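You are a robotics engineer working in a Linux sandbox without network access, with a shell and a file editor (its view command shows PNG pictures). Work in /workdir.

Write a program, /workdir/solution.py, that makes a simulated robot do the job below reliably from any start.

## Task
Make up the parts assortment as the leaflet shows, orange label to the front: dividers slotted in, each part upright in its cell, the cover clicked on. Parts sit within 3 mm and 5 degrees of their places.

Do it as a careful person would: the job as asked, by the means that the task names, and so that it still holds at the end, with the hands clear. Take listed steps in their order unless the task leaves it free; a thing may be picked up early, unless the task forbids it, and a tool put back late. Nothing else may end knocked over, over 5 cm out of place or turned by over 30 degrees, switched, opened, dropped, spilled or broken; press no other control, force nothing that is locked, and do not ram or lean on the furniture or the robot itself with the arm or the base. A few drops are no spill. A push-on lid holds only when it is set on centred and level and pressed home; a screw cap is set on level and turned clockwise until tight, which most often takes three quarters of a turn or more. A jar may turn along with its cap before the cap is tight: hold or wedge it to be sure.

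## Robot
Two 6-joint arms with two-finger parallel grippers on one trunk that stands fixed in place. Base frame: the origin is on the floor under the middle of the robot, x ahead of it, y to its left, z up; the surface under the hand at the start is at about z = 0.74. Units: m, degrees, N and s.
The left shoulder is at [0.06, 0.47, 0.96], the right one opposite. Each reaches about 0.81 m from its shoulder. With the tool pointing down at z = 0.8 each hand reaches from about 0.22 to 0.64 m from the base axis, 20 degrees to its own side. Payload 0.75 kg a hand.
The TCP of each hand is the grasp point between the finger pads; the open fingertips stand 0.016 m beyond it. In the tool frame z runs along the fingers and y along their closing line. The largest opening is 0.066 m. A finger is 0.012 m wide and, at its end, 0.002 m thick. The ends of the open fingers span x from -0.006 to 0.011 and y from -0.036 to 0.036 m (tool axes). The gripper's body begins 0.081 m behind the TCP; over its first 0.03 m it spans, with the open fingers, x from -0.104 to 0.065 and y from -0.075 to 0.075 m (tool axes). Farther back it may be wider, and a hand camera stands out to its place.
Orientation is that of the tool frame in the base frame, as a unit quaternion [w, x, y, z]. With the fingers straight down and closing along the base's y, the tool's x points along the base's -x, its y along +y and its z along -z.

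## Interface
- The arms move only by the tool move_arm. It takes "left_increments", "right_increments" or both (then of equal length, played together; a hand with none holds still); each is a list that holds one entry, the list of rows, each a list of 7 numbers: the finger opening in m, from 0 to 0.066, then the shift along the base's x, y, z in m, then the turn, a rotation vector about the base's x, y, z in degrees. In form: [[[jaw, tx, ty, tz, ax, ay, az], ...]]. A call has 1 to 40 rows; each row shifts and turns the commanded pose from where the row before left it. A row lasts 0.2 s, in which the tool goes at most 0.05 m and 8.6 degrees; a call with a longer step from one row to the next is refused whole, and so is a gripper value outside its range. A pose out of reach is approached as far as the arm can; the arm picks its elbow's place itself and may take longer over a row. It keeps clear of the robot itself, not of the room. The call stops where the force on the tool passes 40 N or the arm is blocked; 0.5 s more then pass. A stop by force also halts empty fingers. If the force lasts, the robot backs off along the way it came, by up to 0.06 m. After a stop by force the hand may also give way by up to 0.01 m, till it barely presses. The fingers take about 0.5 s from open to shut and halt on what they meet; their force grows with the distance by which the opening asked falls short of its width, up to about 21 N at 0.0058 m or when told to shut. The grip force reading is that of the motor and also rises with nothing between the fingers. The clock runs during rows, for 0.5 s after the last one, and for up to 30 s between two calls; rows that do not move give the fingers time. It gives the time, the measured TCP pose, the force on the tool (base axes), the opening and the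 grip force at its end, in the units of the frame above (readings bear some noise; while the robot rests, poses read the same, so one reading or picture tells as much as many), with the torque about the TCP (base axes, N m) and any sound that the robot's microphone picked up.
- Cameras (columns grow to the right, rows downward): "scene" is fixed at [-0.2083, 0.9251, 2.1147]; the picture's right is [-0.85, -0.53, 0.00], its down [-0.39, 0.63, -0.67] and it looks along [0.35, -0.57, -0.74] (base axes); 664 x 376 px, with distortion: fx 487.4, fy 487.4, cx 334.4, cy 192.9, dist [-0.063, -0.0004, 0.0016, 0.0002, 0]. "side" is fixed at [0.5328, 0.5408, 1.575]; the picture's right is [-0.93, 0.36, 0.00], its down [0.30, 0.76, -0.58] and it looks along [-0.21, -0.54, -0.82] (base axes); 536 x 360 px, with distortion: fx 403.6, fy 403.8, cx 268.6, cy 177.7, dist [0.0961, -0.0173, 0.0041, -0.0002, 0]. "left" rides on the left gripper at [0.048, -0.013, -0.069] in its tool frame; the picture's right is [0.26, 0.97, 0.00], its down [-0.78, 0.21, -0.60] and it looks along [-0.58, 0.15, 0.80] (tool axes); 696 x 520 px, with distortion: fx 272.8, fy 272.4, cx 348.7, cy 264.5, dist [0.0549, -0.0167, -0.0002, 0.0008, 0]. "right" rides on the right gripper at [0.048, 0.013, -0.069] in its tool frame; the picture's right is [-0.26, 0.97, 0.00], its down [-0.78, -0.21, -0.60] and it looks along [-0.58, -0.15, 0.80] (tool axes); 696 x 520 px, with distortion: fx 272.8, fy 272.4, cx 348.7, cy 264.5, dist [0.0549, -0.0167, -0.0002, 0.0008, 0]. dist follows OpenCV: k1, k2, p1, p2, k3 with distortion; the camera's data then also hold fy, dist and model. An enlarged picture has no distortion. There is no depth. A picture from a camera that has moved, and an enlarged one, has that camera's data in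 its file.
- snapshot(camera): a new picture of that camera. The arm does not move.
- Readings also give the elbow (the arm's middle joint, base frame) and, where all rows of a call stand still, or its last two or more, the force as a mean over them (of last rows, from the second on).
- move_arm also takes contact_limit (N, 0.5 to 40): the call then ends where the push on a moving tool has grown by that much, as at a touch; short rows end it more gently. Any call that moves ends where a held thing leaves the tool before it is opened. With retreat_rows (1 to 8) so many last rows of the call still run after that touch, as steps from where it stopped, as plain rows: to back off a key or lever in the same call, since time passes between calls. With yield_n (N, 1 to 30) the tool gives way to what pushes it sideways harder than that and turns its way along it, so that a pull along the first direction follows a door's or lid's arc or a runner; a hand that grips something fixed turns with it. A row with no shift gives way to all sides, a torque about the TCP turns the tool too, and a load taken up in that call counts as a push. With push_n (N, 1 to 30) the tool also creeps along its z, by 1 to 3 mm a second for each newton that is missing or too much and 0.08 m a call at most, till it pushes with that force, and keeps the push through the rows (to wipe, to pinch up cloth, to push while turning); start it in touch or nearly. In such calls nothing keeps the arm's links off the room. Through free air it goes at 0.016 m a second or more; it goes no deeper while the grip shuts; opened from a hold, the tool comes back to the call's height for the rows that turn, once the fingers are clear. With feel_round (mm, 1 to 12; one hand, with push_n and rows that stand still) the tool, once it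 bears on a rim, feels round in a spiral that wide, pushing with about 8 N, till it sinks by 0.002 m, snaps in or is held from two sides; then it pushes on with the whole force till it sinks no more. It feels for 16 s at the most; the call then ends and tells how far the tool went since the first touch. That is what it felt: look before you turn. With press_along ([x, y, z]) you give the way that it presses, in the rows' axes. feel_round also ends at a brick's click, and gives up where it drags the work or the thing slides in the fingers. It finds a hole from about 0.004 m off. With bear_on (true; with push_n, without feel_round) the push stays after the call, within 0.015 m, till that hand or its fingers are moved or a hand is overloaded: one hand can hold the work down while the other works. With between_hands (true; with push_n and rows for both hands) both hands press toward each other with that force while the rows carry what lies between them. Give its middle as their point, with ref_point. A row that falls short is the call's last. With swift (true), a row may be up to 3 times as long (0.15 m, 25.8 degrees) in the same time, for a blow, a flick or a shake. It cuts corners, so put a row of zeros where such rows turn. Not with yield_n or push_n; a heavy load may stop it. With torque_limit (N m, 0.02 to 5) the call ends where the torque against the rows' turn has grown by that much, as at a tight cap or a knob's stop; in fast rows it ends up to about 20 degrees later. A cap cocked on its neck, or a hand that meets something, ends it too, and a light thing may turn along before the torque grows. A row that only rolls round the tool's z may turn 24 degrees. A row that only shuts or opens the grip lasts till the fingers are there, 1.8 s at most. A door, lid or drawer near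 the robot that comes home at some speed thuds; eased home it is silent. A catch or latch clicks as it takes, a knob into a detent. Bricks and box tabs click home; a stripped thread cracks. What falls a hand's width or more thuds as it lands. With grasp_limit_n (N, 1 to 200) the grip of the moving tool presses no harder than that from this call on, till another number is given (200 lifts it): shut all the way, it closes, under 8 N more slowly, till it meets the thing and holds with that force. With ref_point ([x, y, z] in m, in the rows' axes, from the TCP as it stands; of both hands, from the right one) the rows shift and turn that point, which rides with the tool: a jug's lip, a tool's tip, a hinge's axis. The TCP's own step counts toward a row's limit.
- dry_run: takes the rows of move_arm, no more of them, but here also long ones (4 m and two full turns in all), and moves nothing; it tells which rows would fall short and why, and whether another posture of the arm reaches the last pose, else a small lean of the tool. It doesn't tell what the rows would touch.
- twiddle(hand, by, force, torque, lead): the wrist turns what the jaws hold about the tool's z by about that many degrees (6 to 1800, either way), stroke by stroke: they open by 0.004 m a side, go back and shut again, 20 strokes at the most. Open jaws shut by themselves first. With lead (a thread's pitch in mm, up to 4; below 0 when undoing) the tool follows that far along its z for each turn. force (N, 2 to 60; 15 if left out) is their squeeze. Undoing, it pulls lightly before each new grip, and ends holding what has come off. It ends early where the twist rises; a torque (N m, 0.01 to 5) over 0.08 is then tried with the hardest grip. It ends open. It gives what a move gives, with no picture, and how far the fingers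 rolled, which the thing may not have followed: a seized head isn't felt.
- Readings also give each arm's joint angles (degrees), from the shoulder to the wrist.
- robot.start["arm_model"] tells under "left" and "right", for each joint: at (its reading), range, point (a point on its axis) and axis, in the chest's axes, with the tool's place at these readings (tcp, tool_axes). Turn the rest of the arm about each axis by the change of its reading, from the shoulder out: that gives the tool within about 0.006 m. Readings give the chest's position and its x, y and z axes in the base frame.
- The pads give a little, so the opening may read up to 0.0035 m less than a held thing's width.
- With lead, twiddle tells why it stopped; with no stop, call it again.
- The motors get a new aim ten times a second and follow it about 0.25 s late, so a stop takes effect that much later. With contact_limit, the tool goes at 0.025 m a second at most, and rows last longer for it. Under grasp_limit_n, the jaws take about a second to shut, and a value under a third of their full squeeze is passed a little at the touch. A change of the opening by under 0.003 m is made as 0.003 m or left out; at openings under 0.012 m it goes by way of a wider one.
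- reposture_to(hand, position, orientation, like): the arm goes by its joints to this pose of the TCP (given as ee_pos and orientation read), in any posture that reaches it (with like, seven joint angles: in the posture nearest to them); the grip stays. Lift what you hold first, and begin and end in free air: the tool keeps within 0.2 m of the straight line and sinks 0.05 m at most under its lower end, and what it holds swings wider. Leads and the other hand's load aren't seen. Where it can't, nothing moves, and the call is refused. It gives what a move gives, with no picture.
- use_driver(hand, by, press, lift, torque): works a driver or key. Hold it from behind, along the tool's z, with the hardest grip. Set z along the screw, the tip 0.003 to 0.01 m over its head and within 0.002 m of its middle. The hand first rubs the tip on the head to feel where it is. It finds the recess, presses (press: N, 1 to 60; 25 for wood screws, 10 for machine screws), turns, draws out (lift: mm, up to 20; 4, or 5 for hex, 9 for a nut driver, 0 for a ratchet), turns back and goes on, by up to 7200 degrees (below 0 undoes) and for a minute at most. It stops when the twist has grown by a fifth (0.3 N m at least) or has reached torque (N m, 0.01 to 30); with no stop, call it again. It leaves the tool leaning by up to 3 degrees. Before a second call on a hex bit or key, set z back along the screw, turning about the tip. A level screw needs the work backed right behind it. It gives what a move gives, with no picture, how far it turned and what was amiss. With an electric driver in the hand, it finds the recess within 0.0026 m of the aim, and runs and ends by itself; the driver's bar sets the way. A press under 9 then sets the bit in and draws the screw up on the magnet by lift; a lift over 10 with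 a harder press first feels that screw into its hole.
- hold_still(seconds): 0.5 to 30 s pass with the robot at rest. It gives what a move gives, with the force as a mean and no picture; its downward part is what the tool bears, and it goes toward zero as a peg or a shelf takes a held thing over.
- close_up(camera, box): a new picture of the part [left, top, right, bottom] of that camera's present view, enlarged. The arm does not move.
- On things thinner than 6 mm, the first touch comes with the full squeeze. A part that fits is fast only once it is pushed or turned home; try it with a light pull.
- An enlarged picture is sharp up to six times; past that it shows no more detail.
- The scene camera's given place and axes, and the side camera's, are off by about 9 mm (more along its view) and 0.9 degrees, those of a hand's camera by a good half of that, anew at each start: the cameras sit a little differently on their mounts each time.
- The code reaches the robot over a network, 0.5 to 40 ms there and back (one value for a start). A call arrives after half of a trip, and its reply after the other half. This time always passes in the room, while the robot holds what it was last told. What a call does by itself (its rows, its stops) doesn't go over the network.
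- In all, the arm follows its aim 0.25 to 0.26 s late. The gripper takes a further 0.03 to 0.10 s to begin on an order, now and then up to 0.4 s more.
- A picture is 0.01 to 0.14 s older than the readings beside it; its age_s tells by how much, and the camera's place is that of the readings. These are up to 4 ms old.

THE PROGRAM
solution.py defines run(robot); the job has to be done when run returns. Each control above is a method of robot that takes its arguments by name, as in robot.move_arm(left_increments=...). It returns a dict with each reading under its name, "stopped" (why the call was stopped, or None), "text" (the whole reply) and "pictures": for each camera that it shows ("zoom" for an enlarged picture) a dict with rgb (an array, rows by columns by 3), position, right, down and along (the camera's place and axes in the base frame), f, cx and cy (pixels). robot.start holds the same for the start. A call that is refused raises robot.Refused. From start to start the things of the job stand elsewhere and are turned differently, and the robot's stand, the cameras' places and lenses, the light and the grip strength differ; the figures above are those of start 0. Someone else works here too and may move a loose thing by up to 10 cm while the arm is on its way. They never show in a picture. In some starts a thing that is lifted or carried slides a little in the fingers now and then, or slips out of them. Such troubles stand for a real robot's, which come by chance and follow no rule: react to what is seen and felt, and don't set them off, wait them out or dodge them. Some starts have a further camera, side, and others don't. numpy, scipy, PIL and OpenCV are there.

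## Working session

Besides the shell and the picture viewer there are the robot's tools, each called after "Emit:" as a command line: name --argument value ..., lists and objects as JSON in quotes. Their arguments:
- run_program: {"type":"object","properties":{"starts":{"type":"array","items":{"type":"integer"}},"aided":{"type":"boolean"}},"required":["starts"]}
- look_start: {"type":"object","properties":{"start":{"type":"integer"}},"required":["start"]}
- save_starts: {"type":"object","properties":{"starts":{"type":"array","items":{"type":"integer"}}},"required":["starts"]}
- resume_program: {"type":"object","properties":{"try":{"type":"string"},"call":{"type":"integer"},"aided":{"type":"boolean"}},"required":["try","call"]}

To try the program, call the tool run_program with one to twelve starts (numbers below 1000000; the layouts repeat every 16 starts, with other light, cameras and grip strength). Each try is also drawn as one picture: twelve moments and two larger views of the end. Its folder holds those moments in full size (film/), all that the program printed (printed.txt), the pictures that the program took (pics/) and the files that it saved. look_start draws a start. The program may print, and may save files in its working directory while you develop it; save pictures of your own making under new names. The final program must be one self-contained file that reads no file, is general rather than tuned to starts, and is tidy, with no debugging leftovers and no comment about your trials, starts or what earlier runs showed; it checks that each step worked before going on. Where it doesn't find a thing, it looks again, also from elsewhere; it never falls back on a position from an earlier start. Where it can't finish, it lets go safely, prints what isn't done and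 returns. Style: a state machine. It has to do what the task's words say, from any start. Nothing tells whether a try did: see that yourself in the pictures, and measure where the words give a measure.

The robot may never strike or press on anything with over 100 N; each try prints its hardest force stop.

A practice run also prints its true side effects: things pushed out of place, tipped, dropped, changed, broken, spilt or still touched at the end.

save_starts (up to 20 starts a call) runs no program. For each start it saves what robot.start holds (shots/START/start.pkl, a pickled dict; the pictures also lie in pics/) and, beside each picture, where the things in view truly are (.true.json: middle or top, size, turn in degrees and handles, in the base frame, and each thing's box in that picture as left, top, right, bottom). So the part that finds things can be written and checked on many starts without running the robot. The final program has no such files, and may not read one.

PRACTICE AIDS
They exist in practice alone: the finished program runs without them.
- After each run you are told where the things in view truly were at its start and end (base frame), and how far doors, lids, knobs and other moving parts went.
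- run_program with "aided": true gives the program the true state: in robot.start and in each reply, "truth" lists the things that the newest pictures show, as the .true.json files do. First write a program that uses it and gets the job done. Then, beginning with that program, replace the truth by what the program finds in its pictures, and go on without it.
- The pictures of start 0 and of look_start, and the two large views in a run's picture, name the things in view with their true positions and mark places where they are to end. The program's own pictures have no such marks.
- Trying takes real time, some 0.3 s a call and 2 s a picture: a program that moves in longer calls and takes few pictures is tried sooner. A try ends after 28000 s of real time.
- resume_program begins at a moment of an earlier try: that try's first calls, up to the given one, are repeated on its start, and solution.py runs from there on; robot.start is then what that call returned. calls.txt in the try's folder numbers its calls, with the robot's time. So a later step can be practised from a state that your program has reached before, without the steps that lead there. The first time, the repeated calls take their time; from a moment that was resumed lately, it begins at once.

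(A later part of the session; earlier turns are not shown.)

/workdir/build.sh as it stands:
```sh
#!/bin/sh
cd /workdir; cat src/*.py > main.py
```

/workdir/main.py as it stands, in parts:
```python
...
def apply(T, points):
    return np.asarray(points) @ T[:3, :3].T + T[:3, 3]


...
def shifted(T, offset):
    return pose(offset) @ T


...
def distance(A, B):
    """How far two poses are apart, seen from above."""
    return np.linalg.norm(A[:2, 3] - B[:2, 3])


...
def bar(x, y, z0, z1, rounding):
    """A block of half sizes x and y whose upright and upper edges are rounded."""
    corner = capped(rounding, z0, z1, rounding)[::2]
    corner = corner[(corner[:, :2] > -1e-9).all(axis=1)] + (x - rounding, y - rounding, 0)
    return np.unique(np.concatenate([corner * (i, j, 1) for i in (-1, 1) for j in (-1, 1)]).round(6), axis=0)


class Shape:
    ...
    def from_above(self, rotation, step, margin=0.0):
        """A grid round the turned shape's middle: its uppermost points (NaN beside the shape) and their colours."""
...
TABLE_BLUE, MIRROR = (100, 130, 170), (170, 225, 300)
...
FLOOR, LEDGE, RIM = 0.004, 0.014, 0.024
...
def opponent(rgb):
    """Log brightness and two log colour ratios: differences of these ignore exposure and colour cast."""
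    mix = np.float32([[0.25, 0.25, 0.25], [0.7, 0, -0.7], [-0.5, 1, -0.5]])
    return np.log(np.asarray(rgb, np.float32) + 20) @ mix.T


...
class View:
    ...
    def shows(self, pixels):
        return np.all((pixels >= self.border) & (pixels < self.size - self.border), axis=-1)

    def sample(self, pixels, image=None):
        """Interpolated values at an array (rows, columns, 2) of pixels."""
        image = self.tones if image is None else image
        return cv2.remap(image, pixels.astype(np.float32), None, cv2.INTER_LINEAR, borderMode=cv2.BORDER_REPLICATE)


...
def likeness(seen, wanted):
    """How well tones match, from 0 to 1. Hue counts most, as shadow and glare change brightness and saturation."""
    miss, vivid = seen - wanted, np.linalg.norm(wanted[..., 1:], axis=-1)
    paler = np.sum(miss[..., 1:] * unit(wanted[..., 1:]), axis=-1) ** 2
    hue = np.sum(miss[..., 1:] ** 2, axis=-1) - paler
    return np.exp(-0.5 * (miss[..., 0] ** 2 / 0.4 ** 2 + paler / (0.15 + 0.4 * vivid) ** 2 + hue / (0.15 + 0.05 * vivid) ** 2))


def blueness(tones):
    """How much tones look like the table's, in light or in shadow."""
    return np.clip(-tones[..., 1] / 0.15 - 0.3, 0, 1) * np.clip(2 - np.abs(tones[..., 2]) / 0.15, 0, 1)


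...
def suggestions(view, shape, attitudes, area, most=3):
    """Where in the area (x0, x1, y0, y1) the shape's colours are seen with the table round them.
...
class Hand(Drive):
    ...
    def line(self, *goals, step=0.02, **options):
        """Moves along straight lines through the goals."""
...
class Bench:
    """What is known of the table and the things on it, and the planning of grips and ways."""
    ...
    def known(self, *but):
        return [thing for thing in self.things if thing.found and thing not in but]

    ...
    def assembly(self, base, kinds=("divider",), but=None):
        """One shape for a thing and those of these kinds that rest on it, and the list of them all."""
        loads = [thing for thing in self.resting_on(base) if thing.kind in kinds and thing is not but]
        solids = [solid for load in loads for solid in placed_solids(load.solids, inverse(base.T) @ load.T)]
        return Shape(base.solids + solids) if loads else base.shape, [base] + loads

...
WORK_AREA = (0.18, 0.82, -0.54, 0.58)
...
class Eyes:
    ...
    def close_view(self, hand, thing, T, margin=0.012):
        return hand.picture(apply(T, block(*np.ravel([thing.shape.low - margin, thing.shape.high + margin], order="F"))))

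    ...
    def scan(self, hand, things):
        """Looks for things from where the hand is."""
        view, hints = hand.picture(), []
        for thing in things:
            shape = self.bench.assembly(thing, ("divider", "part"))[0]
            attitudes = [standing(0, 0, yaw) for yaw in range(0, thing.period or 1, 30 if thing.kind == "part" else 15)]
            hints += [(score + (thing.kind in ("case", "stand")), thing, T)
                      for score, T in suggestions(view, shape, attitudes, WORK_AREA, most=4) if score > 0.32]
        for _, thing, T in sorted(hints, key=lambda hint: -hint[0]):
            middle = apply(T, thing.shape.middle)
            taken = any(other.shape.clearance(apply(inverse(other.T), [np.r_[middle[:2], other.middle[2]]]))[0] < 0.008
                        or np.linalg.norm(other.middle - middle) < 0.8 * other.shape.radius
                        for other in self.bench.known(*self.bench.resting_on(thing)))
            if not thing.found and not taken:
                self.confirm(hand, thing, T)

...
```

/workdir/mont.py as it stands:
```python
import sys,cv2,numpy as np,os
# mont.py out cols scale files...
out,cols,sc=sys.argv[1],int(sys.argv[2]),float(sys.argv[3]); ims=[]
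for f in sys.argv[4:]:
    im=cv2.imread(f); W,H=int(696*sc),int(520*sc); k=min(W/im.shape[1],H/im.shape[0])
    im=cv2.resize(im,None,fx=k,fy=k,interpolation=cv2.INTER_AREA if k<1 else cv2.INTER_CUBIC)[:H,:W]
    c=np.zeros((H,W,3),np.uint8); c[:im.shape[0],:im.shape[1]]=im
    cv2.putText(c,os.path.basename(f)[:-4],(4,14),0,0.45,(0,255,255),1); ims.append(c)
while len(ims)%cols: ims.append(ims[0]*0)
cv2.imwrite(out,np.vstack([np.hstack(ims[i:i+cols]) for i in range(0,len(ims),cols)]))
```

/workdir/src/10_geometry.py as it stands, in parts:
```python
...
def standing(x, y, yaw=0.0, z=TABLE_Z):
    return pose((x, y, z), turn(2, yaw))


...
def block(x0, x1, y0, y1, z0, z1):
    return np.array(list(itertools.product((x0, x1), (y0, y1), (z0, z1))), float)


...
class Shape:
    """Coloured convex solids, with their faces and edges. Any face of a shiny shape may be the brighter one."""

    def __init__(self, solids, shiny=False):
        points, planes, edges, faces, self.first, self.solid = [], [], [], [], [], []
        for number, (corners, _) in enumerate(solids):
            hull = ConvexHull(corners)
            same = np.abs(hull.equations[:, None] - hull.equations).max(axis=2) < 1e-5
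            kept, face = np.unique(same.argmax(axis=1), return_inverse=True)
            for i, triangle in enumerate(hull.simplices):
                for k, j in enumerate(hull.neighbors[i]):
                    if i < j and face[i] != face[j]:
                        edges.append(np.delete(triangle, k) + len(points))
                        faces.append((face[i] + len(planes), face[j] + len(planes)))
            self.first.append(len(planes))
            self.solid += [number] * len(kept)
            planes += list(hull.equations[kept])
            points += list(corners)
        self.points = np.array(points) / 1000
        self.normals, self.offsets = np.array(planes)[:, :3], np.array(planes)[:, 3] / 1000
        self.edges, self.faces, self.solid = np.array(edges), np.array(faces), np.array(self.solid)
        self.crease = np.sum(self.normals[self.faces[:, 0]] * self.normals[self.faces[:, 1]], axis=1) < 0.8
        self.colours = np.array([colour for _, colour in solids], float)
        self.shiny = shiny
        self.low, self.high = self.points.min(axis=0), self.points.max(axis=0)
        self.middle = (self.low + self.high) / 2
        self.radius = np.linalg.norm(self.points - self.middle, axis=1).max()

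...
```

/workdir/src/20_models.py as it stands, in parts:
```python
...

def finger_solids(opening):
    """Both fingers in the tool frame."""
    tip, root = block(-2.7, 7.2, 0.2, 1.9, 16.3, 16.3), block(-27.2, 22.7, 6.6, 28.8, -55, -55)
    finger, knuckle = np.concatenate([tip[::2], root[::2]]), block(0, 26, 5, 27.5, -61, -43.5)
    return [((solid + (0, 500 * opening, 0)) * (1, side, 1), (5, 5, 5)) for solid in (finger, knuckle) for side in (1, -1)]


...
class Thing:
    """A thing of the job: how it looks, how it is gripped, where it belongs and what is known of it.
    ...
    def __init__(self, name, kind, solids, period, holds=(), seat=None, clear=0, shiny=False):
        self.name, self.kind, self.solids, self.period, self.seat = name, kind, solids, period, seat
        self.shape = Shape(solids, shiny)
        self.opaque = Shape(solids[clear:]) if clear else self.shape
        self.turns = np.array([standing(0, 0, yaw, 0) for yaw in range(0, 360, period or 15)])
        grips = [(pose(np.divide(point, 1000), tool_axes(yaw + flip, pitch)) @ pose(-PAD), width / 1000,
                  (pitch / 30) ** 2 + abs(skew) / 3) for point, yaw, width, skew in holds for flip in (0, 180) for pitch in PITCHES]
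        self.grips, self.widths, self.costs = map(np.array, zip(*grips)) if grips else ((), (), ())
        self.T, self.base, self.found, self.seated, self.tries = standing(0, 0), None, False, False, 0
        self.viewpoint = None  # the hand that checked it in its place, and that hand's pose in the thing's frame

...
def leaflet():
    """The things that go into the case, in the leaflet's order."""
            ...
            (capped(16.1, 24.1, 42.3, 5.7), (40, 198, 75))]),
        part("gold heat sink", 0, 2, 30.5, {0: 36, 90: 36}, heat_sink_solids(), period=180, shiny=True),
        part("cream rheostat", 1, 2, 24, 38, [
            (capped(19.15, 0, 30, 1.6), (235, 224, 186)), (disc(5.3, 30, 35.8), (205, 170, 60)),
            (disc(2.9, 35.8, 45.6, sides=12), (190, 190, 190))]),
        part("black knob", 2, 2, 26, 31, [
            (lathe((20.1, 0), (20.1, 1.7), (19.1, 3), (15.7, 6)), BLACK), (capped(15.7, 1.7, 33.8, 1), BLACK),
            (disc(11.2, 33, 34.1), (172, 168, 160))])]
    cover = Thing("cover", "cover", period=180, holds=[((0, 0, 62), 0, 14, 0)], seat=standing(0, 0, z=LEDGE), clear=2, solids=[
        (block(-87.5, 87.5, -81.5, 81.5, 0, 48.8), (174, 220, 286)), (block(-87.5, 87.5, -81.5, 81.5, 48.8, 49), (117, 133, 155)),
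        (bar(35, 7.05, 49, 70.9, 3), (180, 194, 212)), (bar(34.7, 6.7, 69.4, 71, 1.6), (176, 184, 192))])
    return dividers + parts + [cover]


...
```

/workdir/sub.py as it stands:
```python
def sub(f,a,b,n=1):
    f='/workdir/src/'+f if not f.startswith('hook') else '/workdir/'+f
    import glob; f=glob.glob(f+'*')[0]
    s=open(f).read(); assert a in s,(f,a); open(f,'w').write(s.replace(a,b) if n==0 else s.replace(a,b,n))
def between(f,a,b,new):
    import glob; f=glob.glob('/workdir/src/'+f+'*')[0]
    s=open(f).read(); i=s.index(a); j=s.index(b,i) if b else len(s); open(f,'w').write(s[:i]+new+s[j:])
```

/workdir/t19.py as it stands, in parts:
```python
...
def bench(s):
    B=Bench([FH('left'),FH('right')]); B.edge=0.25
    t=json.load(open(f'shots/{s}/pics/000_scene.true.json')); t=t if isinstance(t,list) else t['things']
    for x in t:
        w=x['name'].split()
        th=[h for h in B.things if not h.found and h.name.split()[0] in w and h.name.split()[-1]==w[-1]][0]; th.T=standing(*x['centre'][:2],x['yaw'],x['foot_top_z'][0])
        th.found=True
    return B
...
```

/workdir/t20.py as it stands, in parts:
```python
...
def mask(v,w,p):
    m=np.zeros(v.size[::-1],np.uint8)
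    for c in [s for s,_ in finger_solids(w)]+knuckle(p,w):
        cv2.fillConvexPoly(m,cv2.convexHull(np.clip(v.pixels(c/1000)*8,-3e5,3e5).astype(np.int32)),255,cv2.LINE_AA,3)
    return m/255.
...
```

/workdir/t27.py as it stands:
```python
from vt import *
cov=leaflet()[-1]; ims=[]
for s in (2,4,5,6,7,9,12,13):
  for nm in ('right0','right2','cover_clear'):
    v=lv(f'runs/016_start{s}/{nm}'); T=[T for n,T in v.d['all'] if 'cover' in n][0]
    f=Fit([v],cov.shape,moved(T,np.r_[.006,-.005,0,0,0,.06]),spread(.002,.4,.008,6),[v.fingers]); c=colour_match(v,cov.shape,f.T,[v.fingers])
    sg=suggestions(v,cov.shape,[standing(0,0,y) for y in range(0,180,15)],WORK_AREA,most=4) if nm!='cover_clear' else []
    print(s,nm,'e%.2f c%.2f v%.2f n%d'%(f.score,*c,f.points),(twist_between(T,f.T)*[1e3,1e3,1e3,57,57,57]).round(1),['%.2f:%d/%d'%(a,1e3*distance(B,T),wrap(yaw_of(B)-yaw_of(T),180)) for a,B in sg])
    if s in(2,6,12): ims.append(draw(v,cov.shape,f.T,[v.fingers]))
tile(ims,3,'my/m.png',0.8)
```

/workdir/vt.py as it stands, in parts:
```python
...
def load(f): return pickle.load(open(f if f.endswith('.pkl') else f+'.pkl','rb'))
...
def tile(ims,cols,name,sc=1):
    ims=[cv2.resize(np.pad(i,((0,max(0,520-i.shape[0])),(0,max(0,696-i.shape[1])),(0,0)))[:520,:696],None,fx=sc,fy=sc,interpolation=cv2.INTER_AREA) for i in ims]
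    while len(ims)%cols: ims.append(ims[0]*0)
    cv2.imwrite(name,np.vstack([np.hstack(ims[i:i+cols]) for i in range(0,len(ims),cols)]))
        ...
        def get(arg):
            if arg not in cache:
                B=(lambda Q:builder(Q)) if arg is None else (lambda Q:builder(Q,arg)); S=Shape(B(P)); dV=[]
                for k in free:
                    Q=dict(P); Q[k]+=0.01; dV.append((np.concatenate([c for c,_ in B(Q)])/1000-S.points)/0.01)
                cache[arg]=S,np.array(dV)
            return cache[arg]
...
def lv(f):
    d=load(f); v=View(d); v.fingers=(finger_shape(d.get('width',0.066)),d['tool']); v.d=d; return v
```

View /workdir/my/m.png

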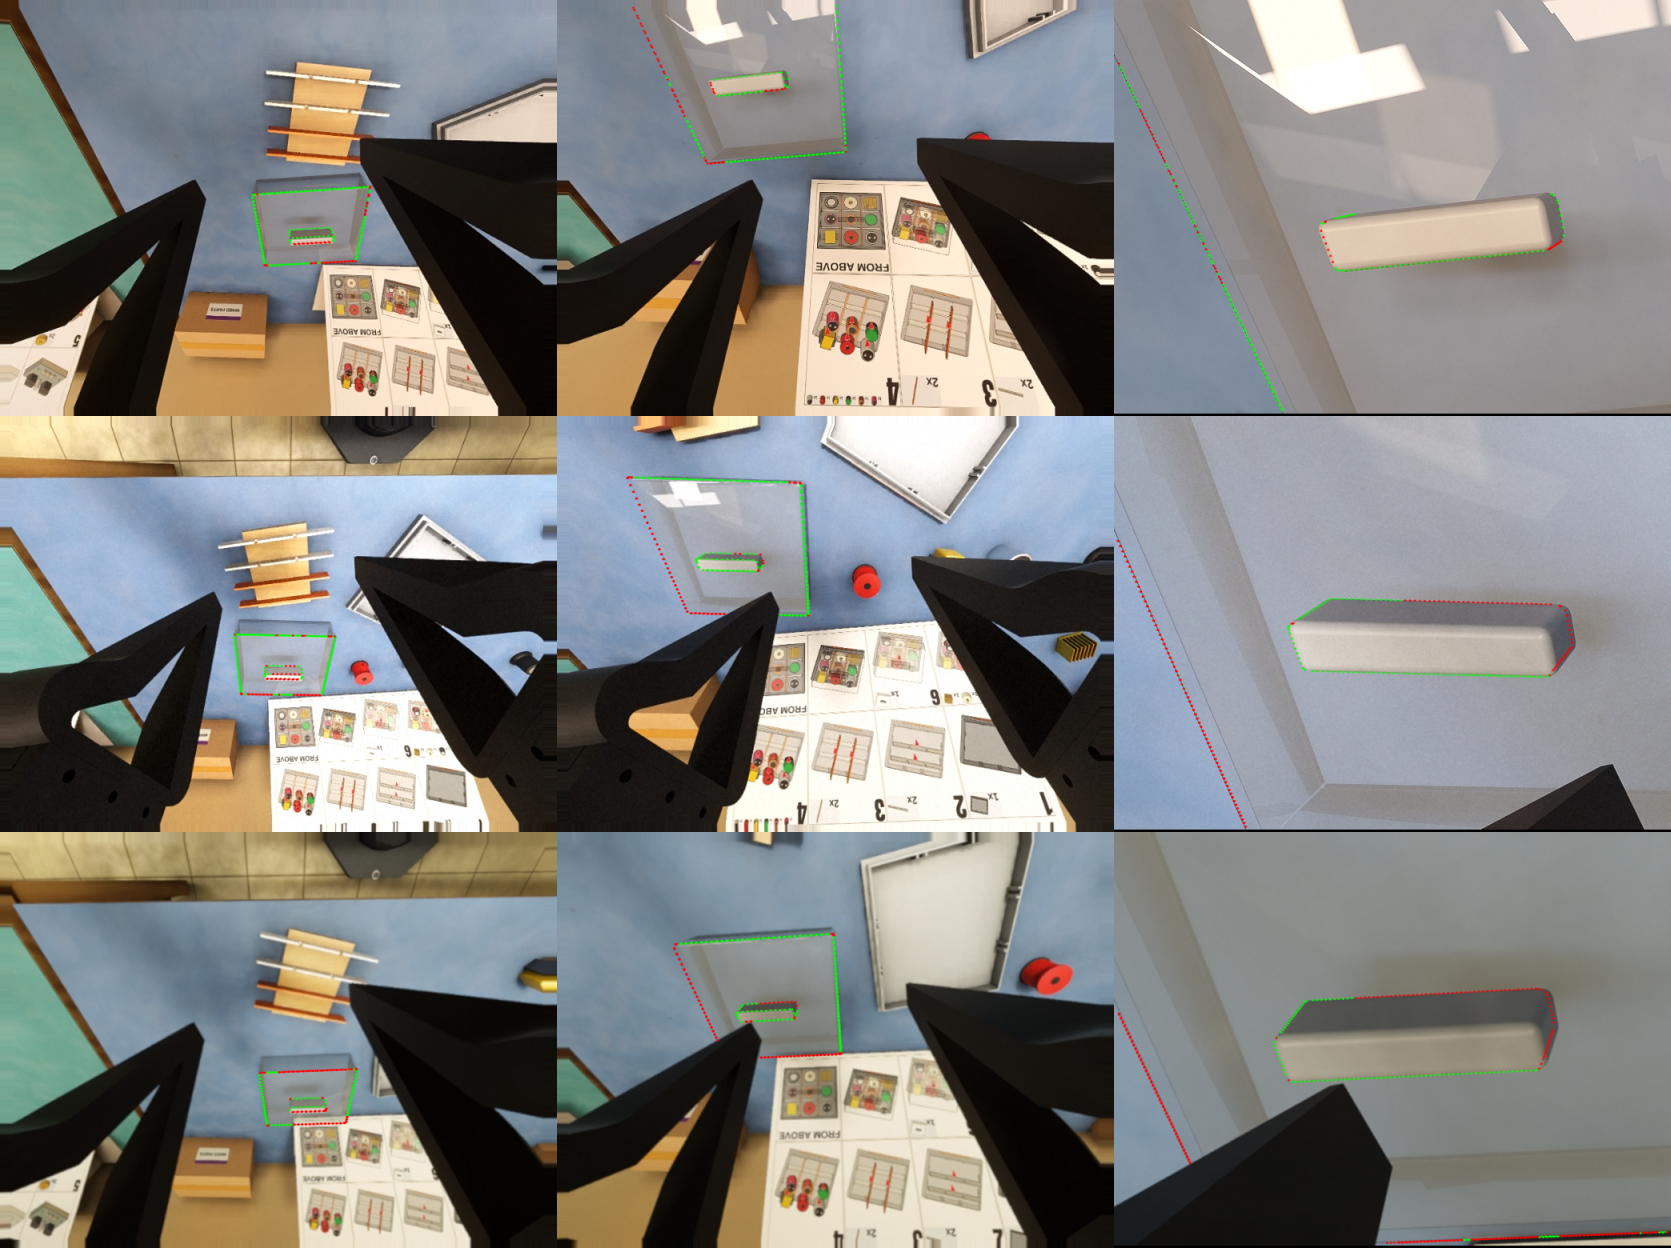

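```bash
cd /workdir; python3 - <<'E'
import json,glob,pickle,cv2,numpy as np
d=json.load(open(glob.glob('shots/11/**/*scene*.true.json',recursive=True)[0]))
d=d if isinstance(d,list) else d['things']
for t in d:
    if 'cover' in t['name'] or 'case' in t['name']: print(t)
fs=sorted(glob.glob('runs/015_start11/cover_clear_*.pkl'))
for f in fs:
    d=pickle.load(open(f,'rb')); n=f.split('_')[-1][:-4]
    im=d['rgb'][:,:,::-1].astype(np.float32); lo,hi=np.percentile(im,[8,99]); 
    cv2.imwrite(f'my/cv{n}.png',np.clip((im-lo)/(hi-lo)*255,0,255).astype(np.uint8))
print(fs,d.keys())
E
python3 mont.py my/m.png 3 0.75 my/cv{0,0z0,0z1,2,2z0,2z1,5,5z0,5z1}.png
```

```text
{'name': 'grey assortment case', 'centre': [0.475, 0.03, 0.752], 'size': [0.177, 0.165, 0.024], 'yaw': -90.0, 'tilt': 0, 'foot_top_z': [0.74, 0.764], 'box': [325, 153, 405, 220]}
{'name': 'clear cover', 'centre': [0.588, -0.25, 0.775], 'size': [0.175, 0.163, 0.071], 'yaw': -75.0, 'tilt': 0, 'foot_top_z': [0.74, 0.811], 'box': [312, 237, 400, 330]}
['runs/015_start11/cover_clear_0.pkl', 'runs/015_start11/cover_clear_0z0.pkl', 'runs/015_start11/cover_clear_0z1.pkl', 'runs/015_start11/cover_clear_1.pkl', 'runs/015_start11/cover_clear_1z0.pkl', 'runs/015_start11/cover_clear_1z1.pkl', 'runs/015_start11/cover_clear_2.pkl', 'runs/015_start11/cover_clear_2z0.pkl', 'runs/015_start11/cover_clear_2z1.pkl', 'runs/015_start11/cover_clear_3.pkl', 'runs/015_start11/cover_clear_3z0.pkl', 'runs/015_start11/cover_clear_3z1.pkl', 'runs/015_start11/cover_clear_5.pkl', 'runs/015_start11/cover_clear_5z0.pkl', 'runs/015_start11/cover_clear_5z1.pkl'] dict_keys(['rgb', 'f', 'fy', 'cx', 'cy', 'position', 'right', 'down', 'along', 'tool', 'T'])
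```

View /workdir/my/m.png

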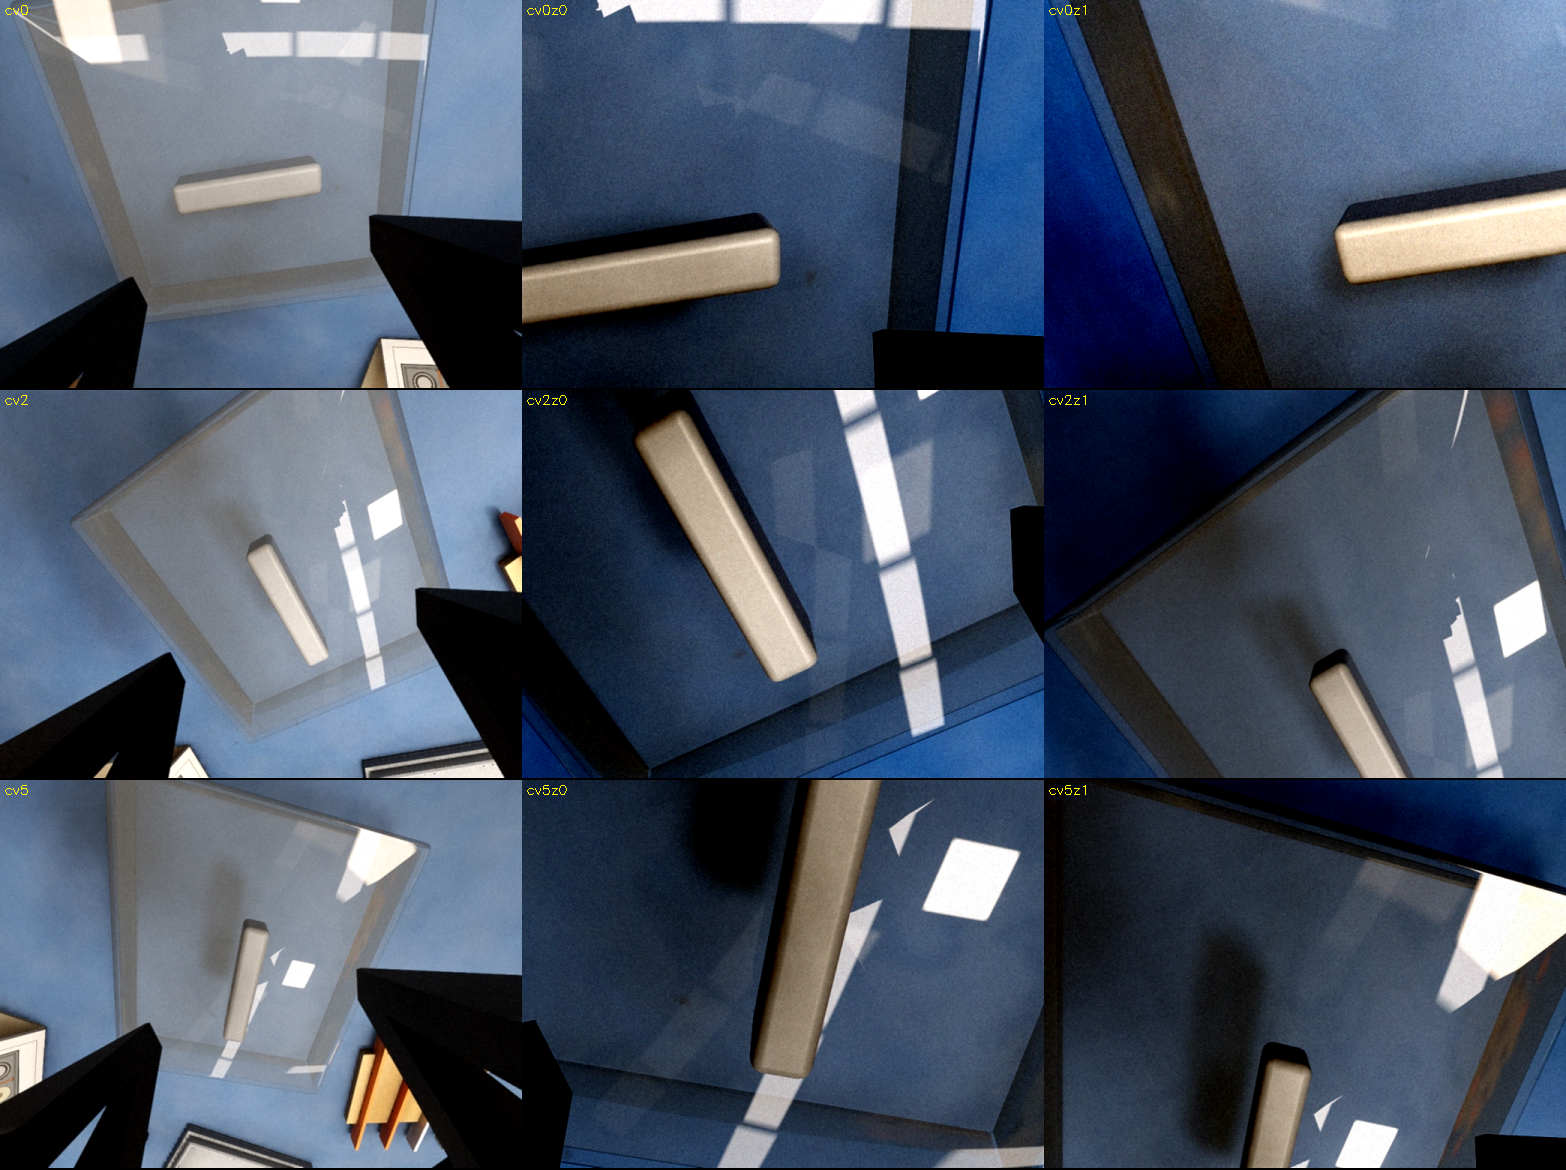

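```bash
cd /workdir; python3 - <<'E'
from sub import *
sub('10','''    """Coloured convex solids, with their faces and edges. Any face of a shiny shape may be the brighter one."""

    def __init__(self, solids, shiny=False):''','''    """Coloured convex solids, with their faces and edges.

    Any face of a shiny shape may be the brighter one. The first `clear` solids show no edges.
    """

    def __init__(self, solids, shiny=False, clear=0):''')
sub('10','if i < j and face[i] != face[j]:','if i < j and face[i] != face[j] and number >= clear:')
sub('20','Shape(solids, shiny)','Shape(solids, shiny, clear)')
between('20','    cover = Thing("cover"','    return dividers + parts','''    cover = Thing("cover", "cover", cover_solids(), 180, [((0, 0, 62), 0, 14, 0)], standing(0, 0, z=LEDGE), clear=1)
''')
sub('20','def finger_solids','''def cover_solids():
    """The clear hood, in the colour that it gives to the table, and the handle."""
    handle = bar(35, 7.05, 49, 71, 3)
    return [(block(-87.5, 87.5, -81.5, 81.5, 0, 49), (117, 133, 155)),
            (handle[handle[:, 2] < 69.6], (150, 160, 175)), (handle[handle[:, 2] > 69.4], (186, 194, 200))]


def finger_solids''')
sub('70','block(*np.ravel([thing.shape.low - margin, thing.shape.high + margin], order="F"))','block(*np.ravel([thing.opaque.low - margin, thing.opaque.high + margin], order="F"))')
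sub('60','return Shape(base.solids + solids) if loads else base.shape','return Shape(base.solids + solids) if loads else base.shape')
sub('70','''shape = self.bench.assembly(thing, ("divider", "part"))[0]''','''shape = thing.opaque if thing.kind == "cover" else self.bench.assembly(thing, ("divider", "part"))[0]''')
E
sh build.sh; sed -i 's/suggestions(v,cov.shape/suggestions(v,cov.opaque/' t27.py; python3 t27.py
```

```text
2 right0 e0.92 c0.91 v1.00 n65 [ 2.2  0.8 -0.2  0.  -0.1 -0.1] ['0.73:65/-79', '0.72:84/-4', '0.72:92/85', '0.71:86/-79']
2 right2 e0.83 c0.94 v0.74 n84 [ 2.4  1.9  0.5 -0.   0.  -0.1] ['0.80:4/-4', '0.70:138/-4', '0.68:32/-19', '0.67:37/-19']
2 cover_clear e0.83 c0.95 v0.58 n266 [ 2.5  2.2  1.1 -0.2 -0.3  0.1] []
4 right0 e0.96 c0.86 v1.00 n56 [ 1.7 -1.4  0.3 -0.  -0.1  0.6] ['0.80:2/0', '0.78:91/89', '0.75:65/89', '0.70:36/0']
4 right2 e0.95 c0.96 v0.99 n77 [ 3.  -1.2 -1.   0.  -0.1  0.9] ['0.81:76/0', '0.76:68/-15', '0.73:3/0', '0.70:244/0']
4 cover_clear e0.81 c0.97 v0.57 n342 [ 3.4  0.5  1.5  0.2 -1.3  0.8] []
5 right0 e0.89 c0.84 v1.00 n54 [-1.4  1.6 -0.5 -0.1 -0.1 -0.1] ['0.81:3/2', '0.71:28/32', '0.68:35/-87', '0.65:67/-72']
5 right2 e0.93 c0.95 v0.99 n83 [ 0.7  0.3 -1.6 -0.  -0.2 -0.1] ['0.75:75/-42', '0.71:1/2', '0.70:86/2', '0.69:76/2']
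5 cover_clear e0.80 c0.92 v0.58 n362 [ 1.3  0.5  0.3 -0.4 -1.2 -0.2] []
6 right0 e0.87 c0.88 v1.00 n57 [ 0.8 -0.6  0.6 -0.  -0.1 -0. ] ['0.78:70/1', '0.77:1/1', '0.75:107/1', '0.75:139/16']
6 right2 e0.89 c0.94 v0.97 n75 [ 2.   0.2 -0.6 -0.  -0.2 -0.4] ['0.79:68/1', '0.77:1/1', '0.74:179/-28', '0.70:221/-28']
6 cover_clear e0.71 c0.96 v0.55 n324 [ 2.3  2.2  2.9 -0.  -1.5 -0.2] []
7 right0 e0.93 c0.82 v1.00 n41 [-1.1 -1.8 -0.5 -0.  -0.   0.8] ['0.93:7/5', '0.73:69/5', '0.68:70/-9', '0.64:87/80']
7 right2 e0.97 c0.95 v0.99 n73 [ 1.8 -0.7 -1.  -0.1 -0.   0.2] ['0.81:0/5', '0.69:266/65', '0.68:40/80', '0.67:90/-9']
7 cover_clear e0.78 c0.85 v0.56 n382 [-0.2 -1.5  1.8 -1.3 -0.3  0.2] []
9 right0 e0.95 c0.87 v1.00 n56 [ 0.5  1.2  0.6 -0.  -0.1  0.6] ['0.79:0/0', '0.72:70/89', '0.71:97/89', '0.69:41/0']
9 right2 e0.95 c0.95 v0.94 n76 [-1.3 -0.2 -0.3 -0.  -0.1  0.3] ['0.82:77/0', '0.73:69/-30', '0.71:2/0', '0.68:193/14']
9 cover_clear e0.75 c0.97 v0.49 n339 [-1.   1.9  2.6  0.2 -1.3  0.5] []
12 right0 e0.72 c0.84 v1.00 n52 [-5.2  0.1 -0.9  0.  -0.1  0.1] ['0.73:79/87', '0.71:125/-2', '0.69:98/-77', '0.67:10/-2']
12 right2 e0.79 c0.94 v0.94 n78 [-2.6 -2.7 -1.4  0.1 -0.2  0.5] ['0.75:165/-77', '0.72:152/-2', '0.70:199/-2', '0.68:91/72']
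12 cover_clear e0.67 c0.93 v0.50 n367 [-2.1 -1.4  0.7  0.2 -1.4  0.2] []
13 right0 e0.90 c0.89 v1.00 n54 [-1.7 -1.   0.3 -0.  -0.1 -0. ] ['0.92:1/0', '0.71:64/0', '0.71:95/0', '0.69:43/30']
13 right2 e0.97 c0.94 v0.98 n76 [-0.3 -1.9 -0.8 -0.2 -0.  -0.2] ['0.82:77/-74', '0.80:4/0', '0.73:78/75', '0.73:90/75']
13 cover_clear e0.83 c0.96 v0.56 n324 [-0.3 -2.2  0.5 -1.5 -0.3  0.1] []
```

View /workdir/my/m.png

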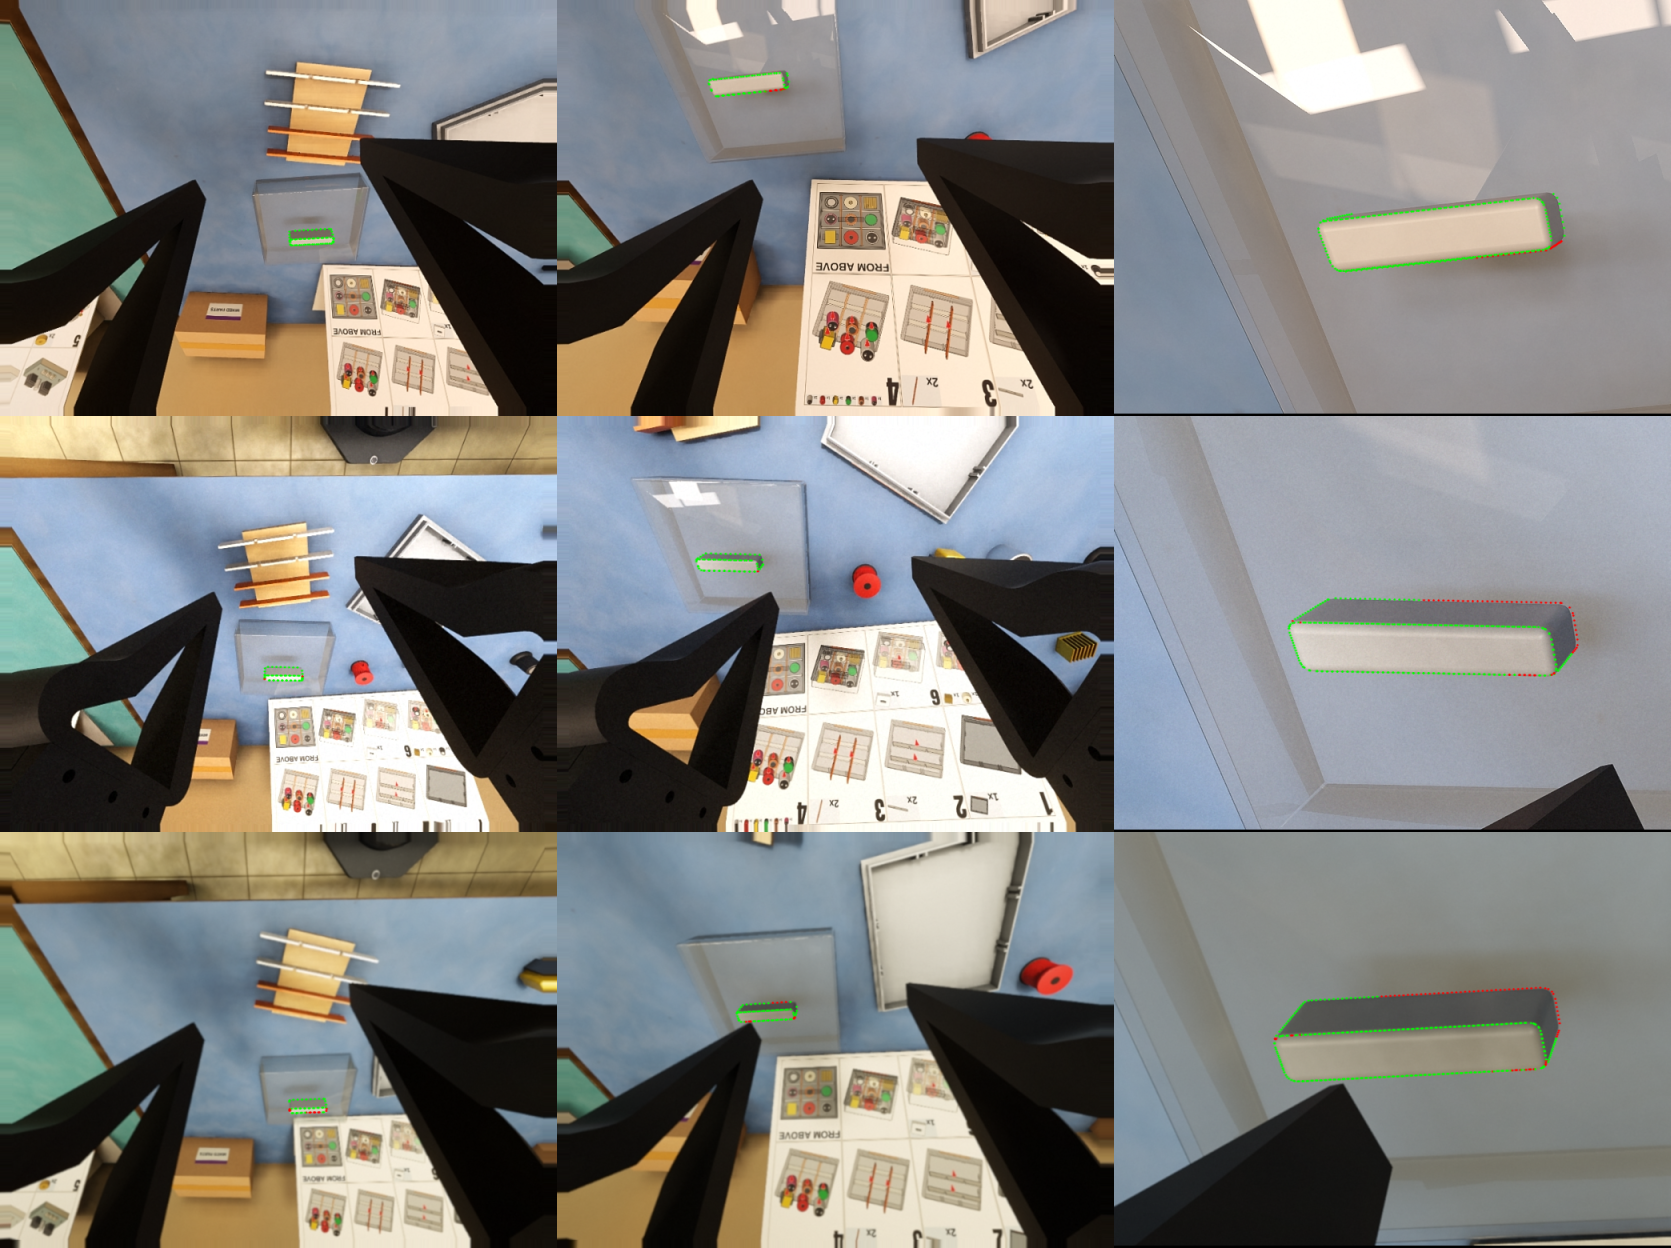

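```bash
cd /workdir; cat > t28.py <<'E'
import sys,importlib
from vt import *
import main as M
def evaluate(only=None):
    rows={}
    for s in (2,4,5,6,7,9,12,13):
      for nm in [a+b for a in('left','right') for b in '012']:
        v=lv(f'runs/016_start{s}/{nm}')
        b=Bench([]); 
        for th in [b.case,b.stand]+b.steps[4:]:
            if only and th.kind!=only: continue
            key={'black':'fluted','stand':'divider stand','case':'case'}.get(th.name.split()[0],th.name.split()[0])
            T=[T for n,T in v.d['all'] if key in n][0]
            p=v.pixels(apply(T,th.opaque.points[::3])); 
            if not v.shows(p).all() or (v.sample(p[None],v.hidden)>0).mean()>0.1: vis=False
            else: vis=True
            shape=th.opaque if th.kind=='cover' else b.assembly(th,('divider','part'))[0]
            sg=M.suggestions(v,shape,[standing(0,0,y) for y in range(0,th.period or 1,30 if th.kind=='part' else 15)],WORK_AREA,most=4)
            hit=[(i,a) for i,(a,B) in enumerate(sg) if distance(B,T)<0.018]
            r=rows.setdefault(th.name,dict(n=0,rank=[],sc=[],false=[]))
            r['false']+=[a for a,B in sg if distance(B,T)>0.018]
            if vis: r['rank'].append(hit[0][0] if hit else 9); r['sc'].append(hit[0][1] if hit else 0)
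    for k,r in rows.items():
        print('%-20s'%k,'ranks',np.bincount(r['rank'],minlength=10)[[0,1,2,3,9]],'true',np.percentile(r['sc'],[0,10,50]).round(2),'false>.32:',(np.array(r['false'])>.32).sum(),'>.25',len(r['false']))
evaluate(sys.argv[1] if len(sys.argv)>1 else None)
E
time python3 t28.py
python3 - <<'E'
from sub import *
between('35','    @functools.cache\n    def matches','    best = []','''    @functools.cache
    def plan(height):
        """The picture's tones as seen from above on a plane at this height, and where they are known."""
        pixels = view.pixels(np.dstack([xy, np.full(xy.shape[:2], height)]))
        return view.sample(pixels, view.tints), view.shows(pixels) & (view.sample(pixels, view.hidden) == 0)

    @functools.cache
    def matches(height, colour=None):
        """A map of how well the picture matches a colour, or else the table."""
        tones, shown = plan(height)
        return np.where(shown, likeness(tones, opponent(colour)) if colour else blueness(tones), 0.25).astype(np.float32)

    def mean_over(mask, image):
        return cv2.filter2D(image, -1, np.float32(mask / mask.sum()), borderType=cv2.BORDER_CONSTANT)

    found = []
    for attitude in attitudes:
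        points, colours = shape.from_above(attitude[:3, :3], step, margin=0.014)
        on = np.isfinite(points[..., 2])
        height, gap = round(attitude[2, 3] + np.median(points[on, 2]), 3), ndimage.distance_transform_edt(~on) * step
        patches = [(on & (colours == colour).all(axis=2), tuple(colour)) for colour in np.unique(colours[on], axis=0)]
        logs = [np.log(0.05 + mean_over(mask, matches(height, colour))) for mask, colour in patches]
        ring, usual = (gap > 0.004) & (gap < 0.013), opponent(colours[on]).mean(axis=0) - opponent(TABLE_BLUE)
        contrast = (mean_over(on, plan(height)[0]) - mean_over(ring, plan(height)[0])) @ usual / (usual @ usual)
        score = np.exp(np.average(logs, axis=0, weights=[mask.sum() for mask, _ in patches]))
        score *= (0.3 + 0.7 * mean_over(ring, matches(height))) * np.clip(0.3 + 1.4 * contrast, 0, 1)
        peaks = np.argwhere((score == ndimage.maximum_filter(score, 9)) & (score > 0.25))
        middle = apply(attitude, shape.middle)[:2]
        found += [(score[i, j], shifted(attitude, np.r_[xy[i, j] - middle, 0])) for i, j in peaks]
''')
E
sh build.sh; time python3 t28.py
```

```text
case                 ranks [8 0 0 0 2] true [0.   0.   0.64] false>.32: 139 >.25 144
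stand                ranks [13  0  0  0  0] true [0.53 0.53 0.57] false>.32: 76 >.25 166
yellow transformer   ranks [11  2  0  1  0] true [0.26 0.32 0.59] false>.32: 11 >.25 85
red spool            ranks [19  0  0  0  0] true [0.48 0.5  0.57] false>.32: 5 >.25 13
silver capacitor     ranks [13  0  1  0  0] true [0.46 0.63 0.78] false>.32: 171 >.25 177
pink capacitor       ranks [7 6 0 0 0] true [0.4  0.41 0.55] false>.32: 99 >.25 170
copper choke         ranks [17  1  0  0  0] true [0.34 0.37 0.57] false>.32: 19 >.25 139
green lamp           ranks [15  0  0  0  0] true [0.54 0.56 0.59] false>.32: 1 >.25 1
gold heat sink       ranks [8 3 1 2 1] true [0.   0.32 0.4 ] false>.32: 33 >.25 90
cream rheostat       ranks [11  3  1  0  1] true [0.   0.44 0.6 ] false>.32: 166 >.25 175
black knob           ranks [19  0  0  0  0] true [0.47 0.49 0.55] false>.32: 59 >.25 155
cover                ranks [7 4 2 1 2] true [0.   0.33 0.78] false>.32: 178 >.25 178
case                 ranks [9 1 0 0 0] true [0.48 0.6  0.64] false>.32: 124 >.25 141
stand                ranks [13  0  0  0  0] true [0.53 0.53 0.57] false>.32: 34 >.25 106
yellow transformer   ranks [11  0  0  0  3] true [0.   0.   0.59] false>.32: 7 >.25 20
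red spool            ranks [19  0  0  0  0] true [0.46 0.48 0.57] false>.32: 5 >.25 7
silver capacitor     ranks [13  1  0  0  0] true [0.46 0.63 0.78] false>.32: 103 >.25 162
pink capacitor       ranks [7 6 0 0 0] true [0.4  0.41 0.55] false>.32: 40 >.25 76
copper choke         ranks [18  0  0  0  0] true [0.3  0.36 0.57] false>.32: 0 >.25 14
green lamp           ranks [15  0  0  0  0] true [0.54 0.56 0.59] false>.32: 1 >.25 1
gold heat sink       ranks [8 4 0 2 1] true [0.   0.32 0.4 ] false>.32: 32 >.25 44
cream rheostat       ranks [12  3  1  0  0] true [0.36 0.44 0.6 ] false>.32: 86 >.25 158
black knob           ranks [17  2  0  0  0] true [0.34 0.37 0.46] false>.32: 15 >.25 41
cover                ranks [7 4 1 1 3] true [0.  0.  0.7] false>.32: 179 >.25 179
real	1m42.685s
user	1m52.140s
sys	0m0.588s

real	1m42.849s
user	2m14.790s
sys	0m0.308s
```

```bash
cd /workdir; cat > t29.py <<'E'
from vt import *
cov=leaflet()[-1]; ims=[]
for s in (2,4,6,9,12,13):
  for nm in ('right0','right2'):
    v=lv(f'runs/016_start{s}/{nm}'); T=[T for n,T in v.d['all'] if 'cover' in n][0]
    sg=suggestions(v,cov.opaque,[standing(0,0,y) for y in range(0,180,15)],WORK_AREA,most=4); im=v.rgb[:,:,::-1].copy()
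    for a,B in sg:
        p=v.pixels(apply(B,[(-.035,0,.071),(.035,0,.071)])).astype(int); cv2.line(im,tuple(p[0]),tuple(p[1]),(0,0,255),1); cv2.putText(im,'%.2f'%a,tuple(p[0]),0,.5,(0,255,255),1)
    ims.append(im)
tile(ims,4,'my/m.png',0.6)
E
python3 t29.py
```

```text
(no output)
```

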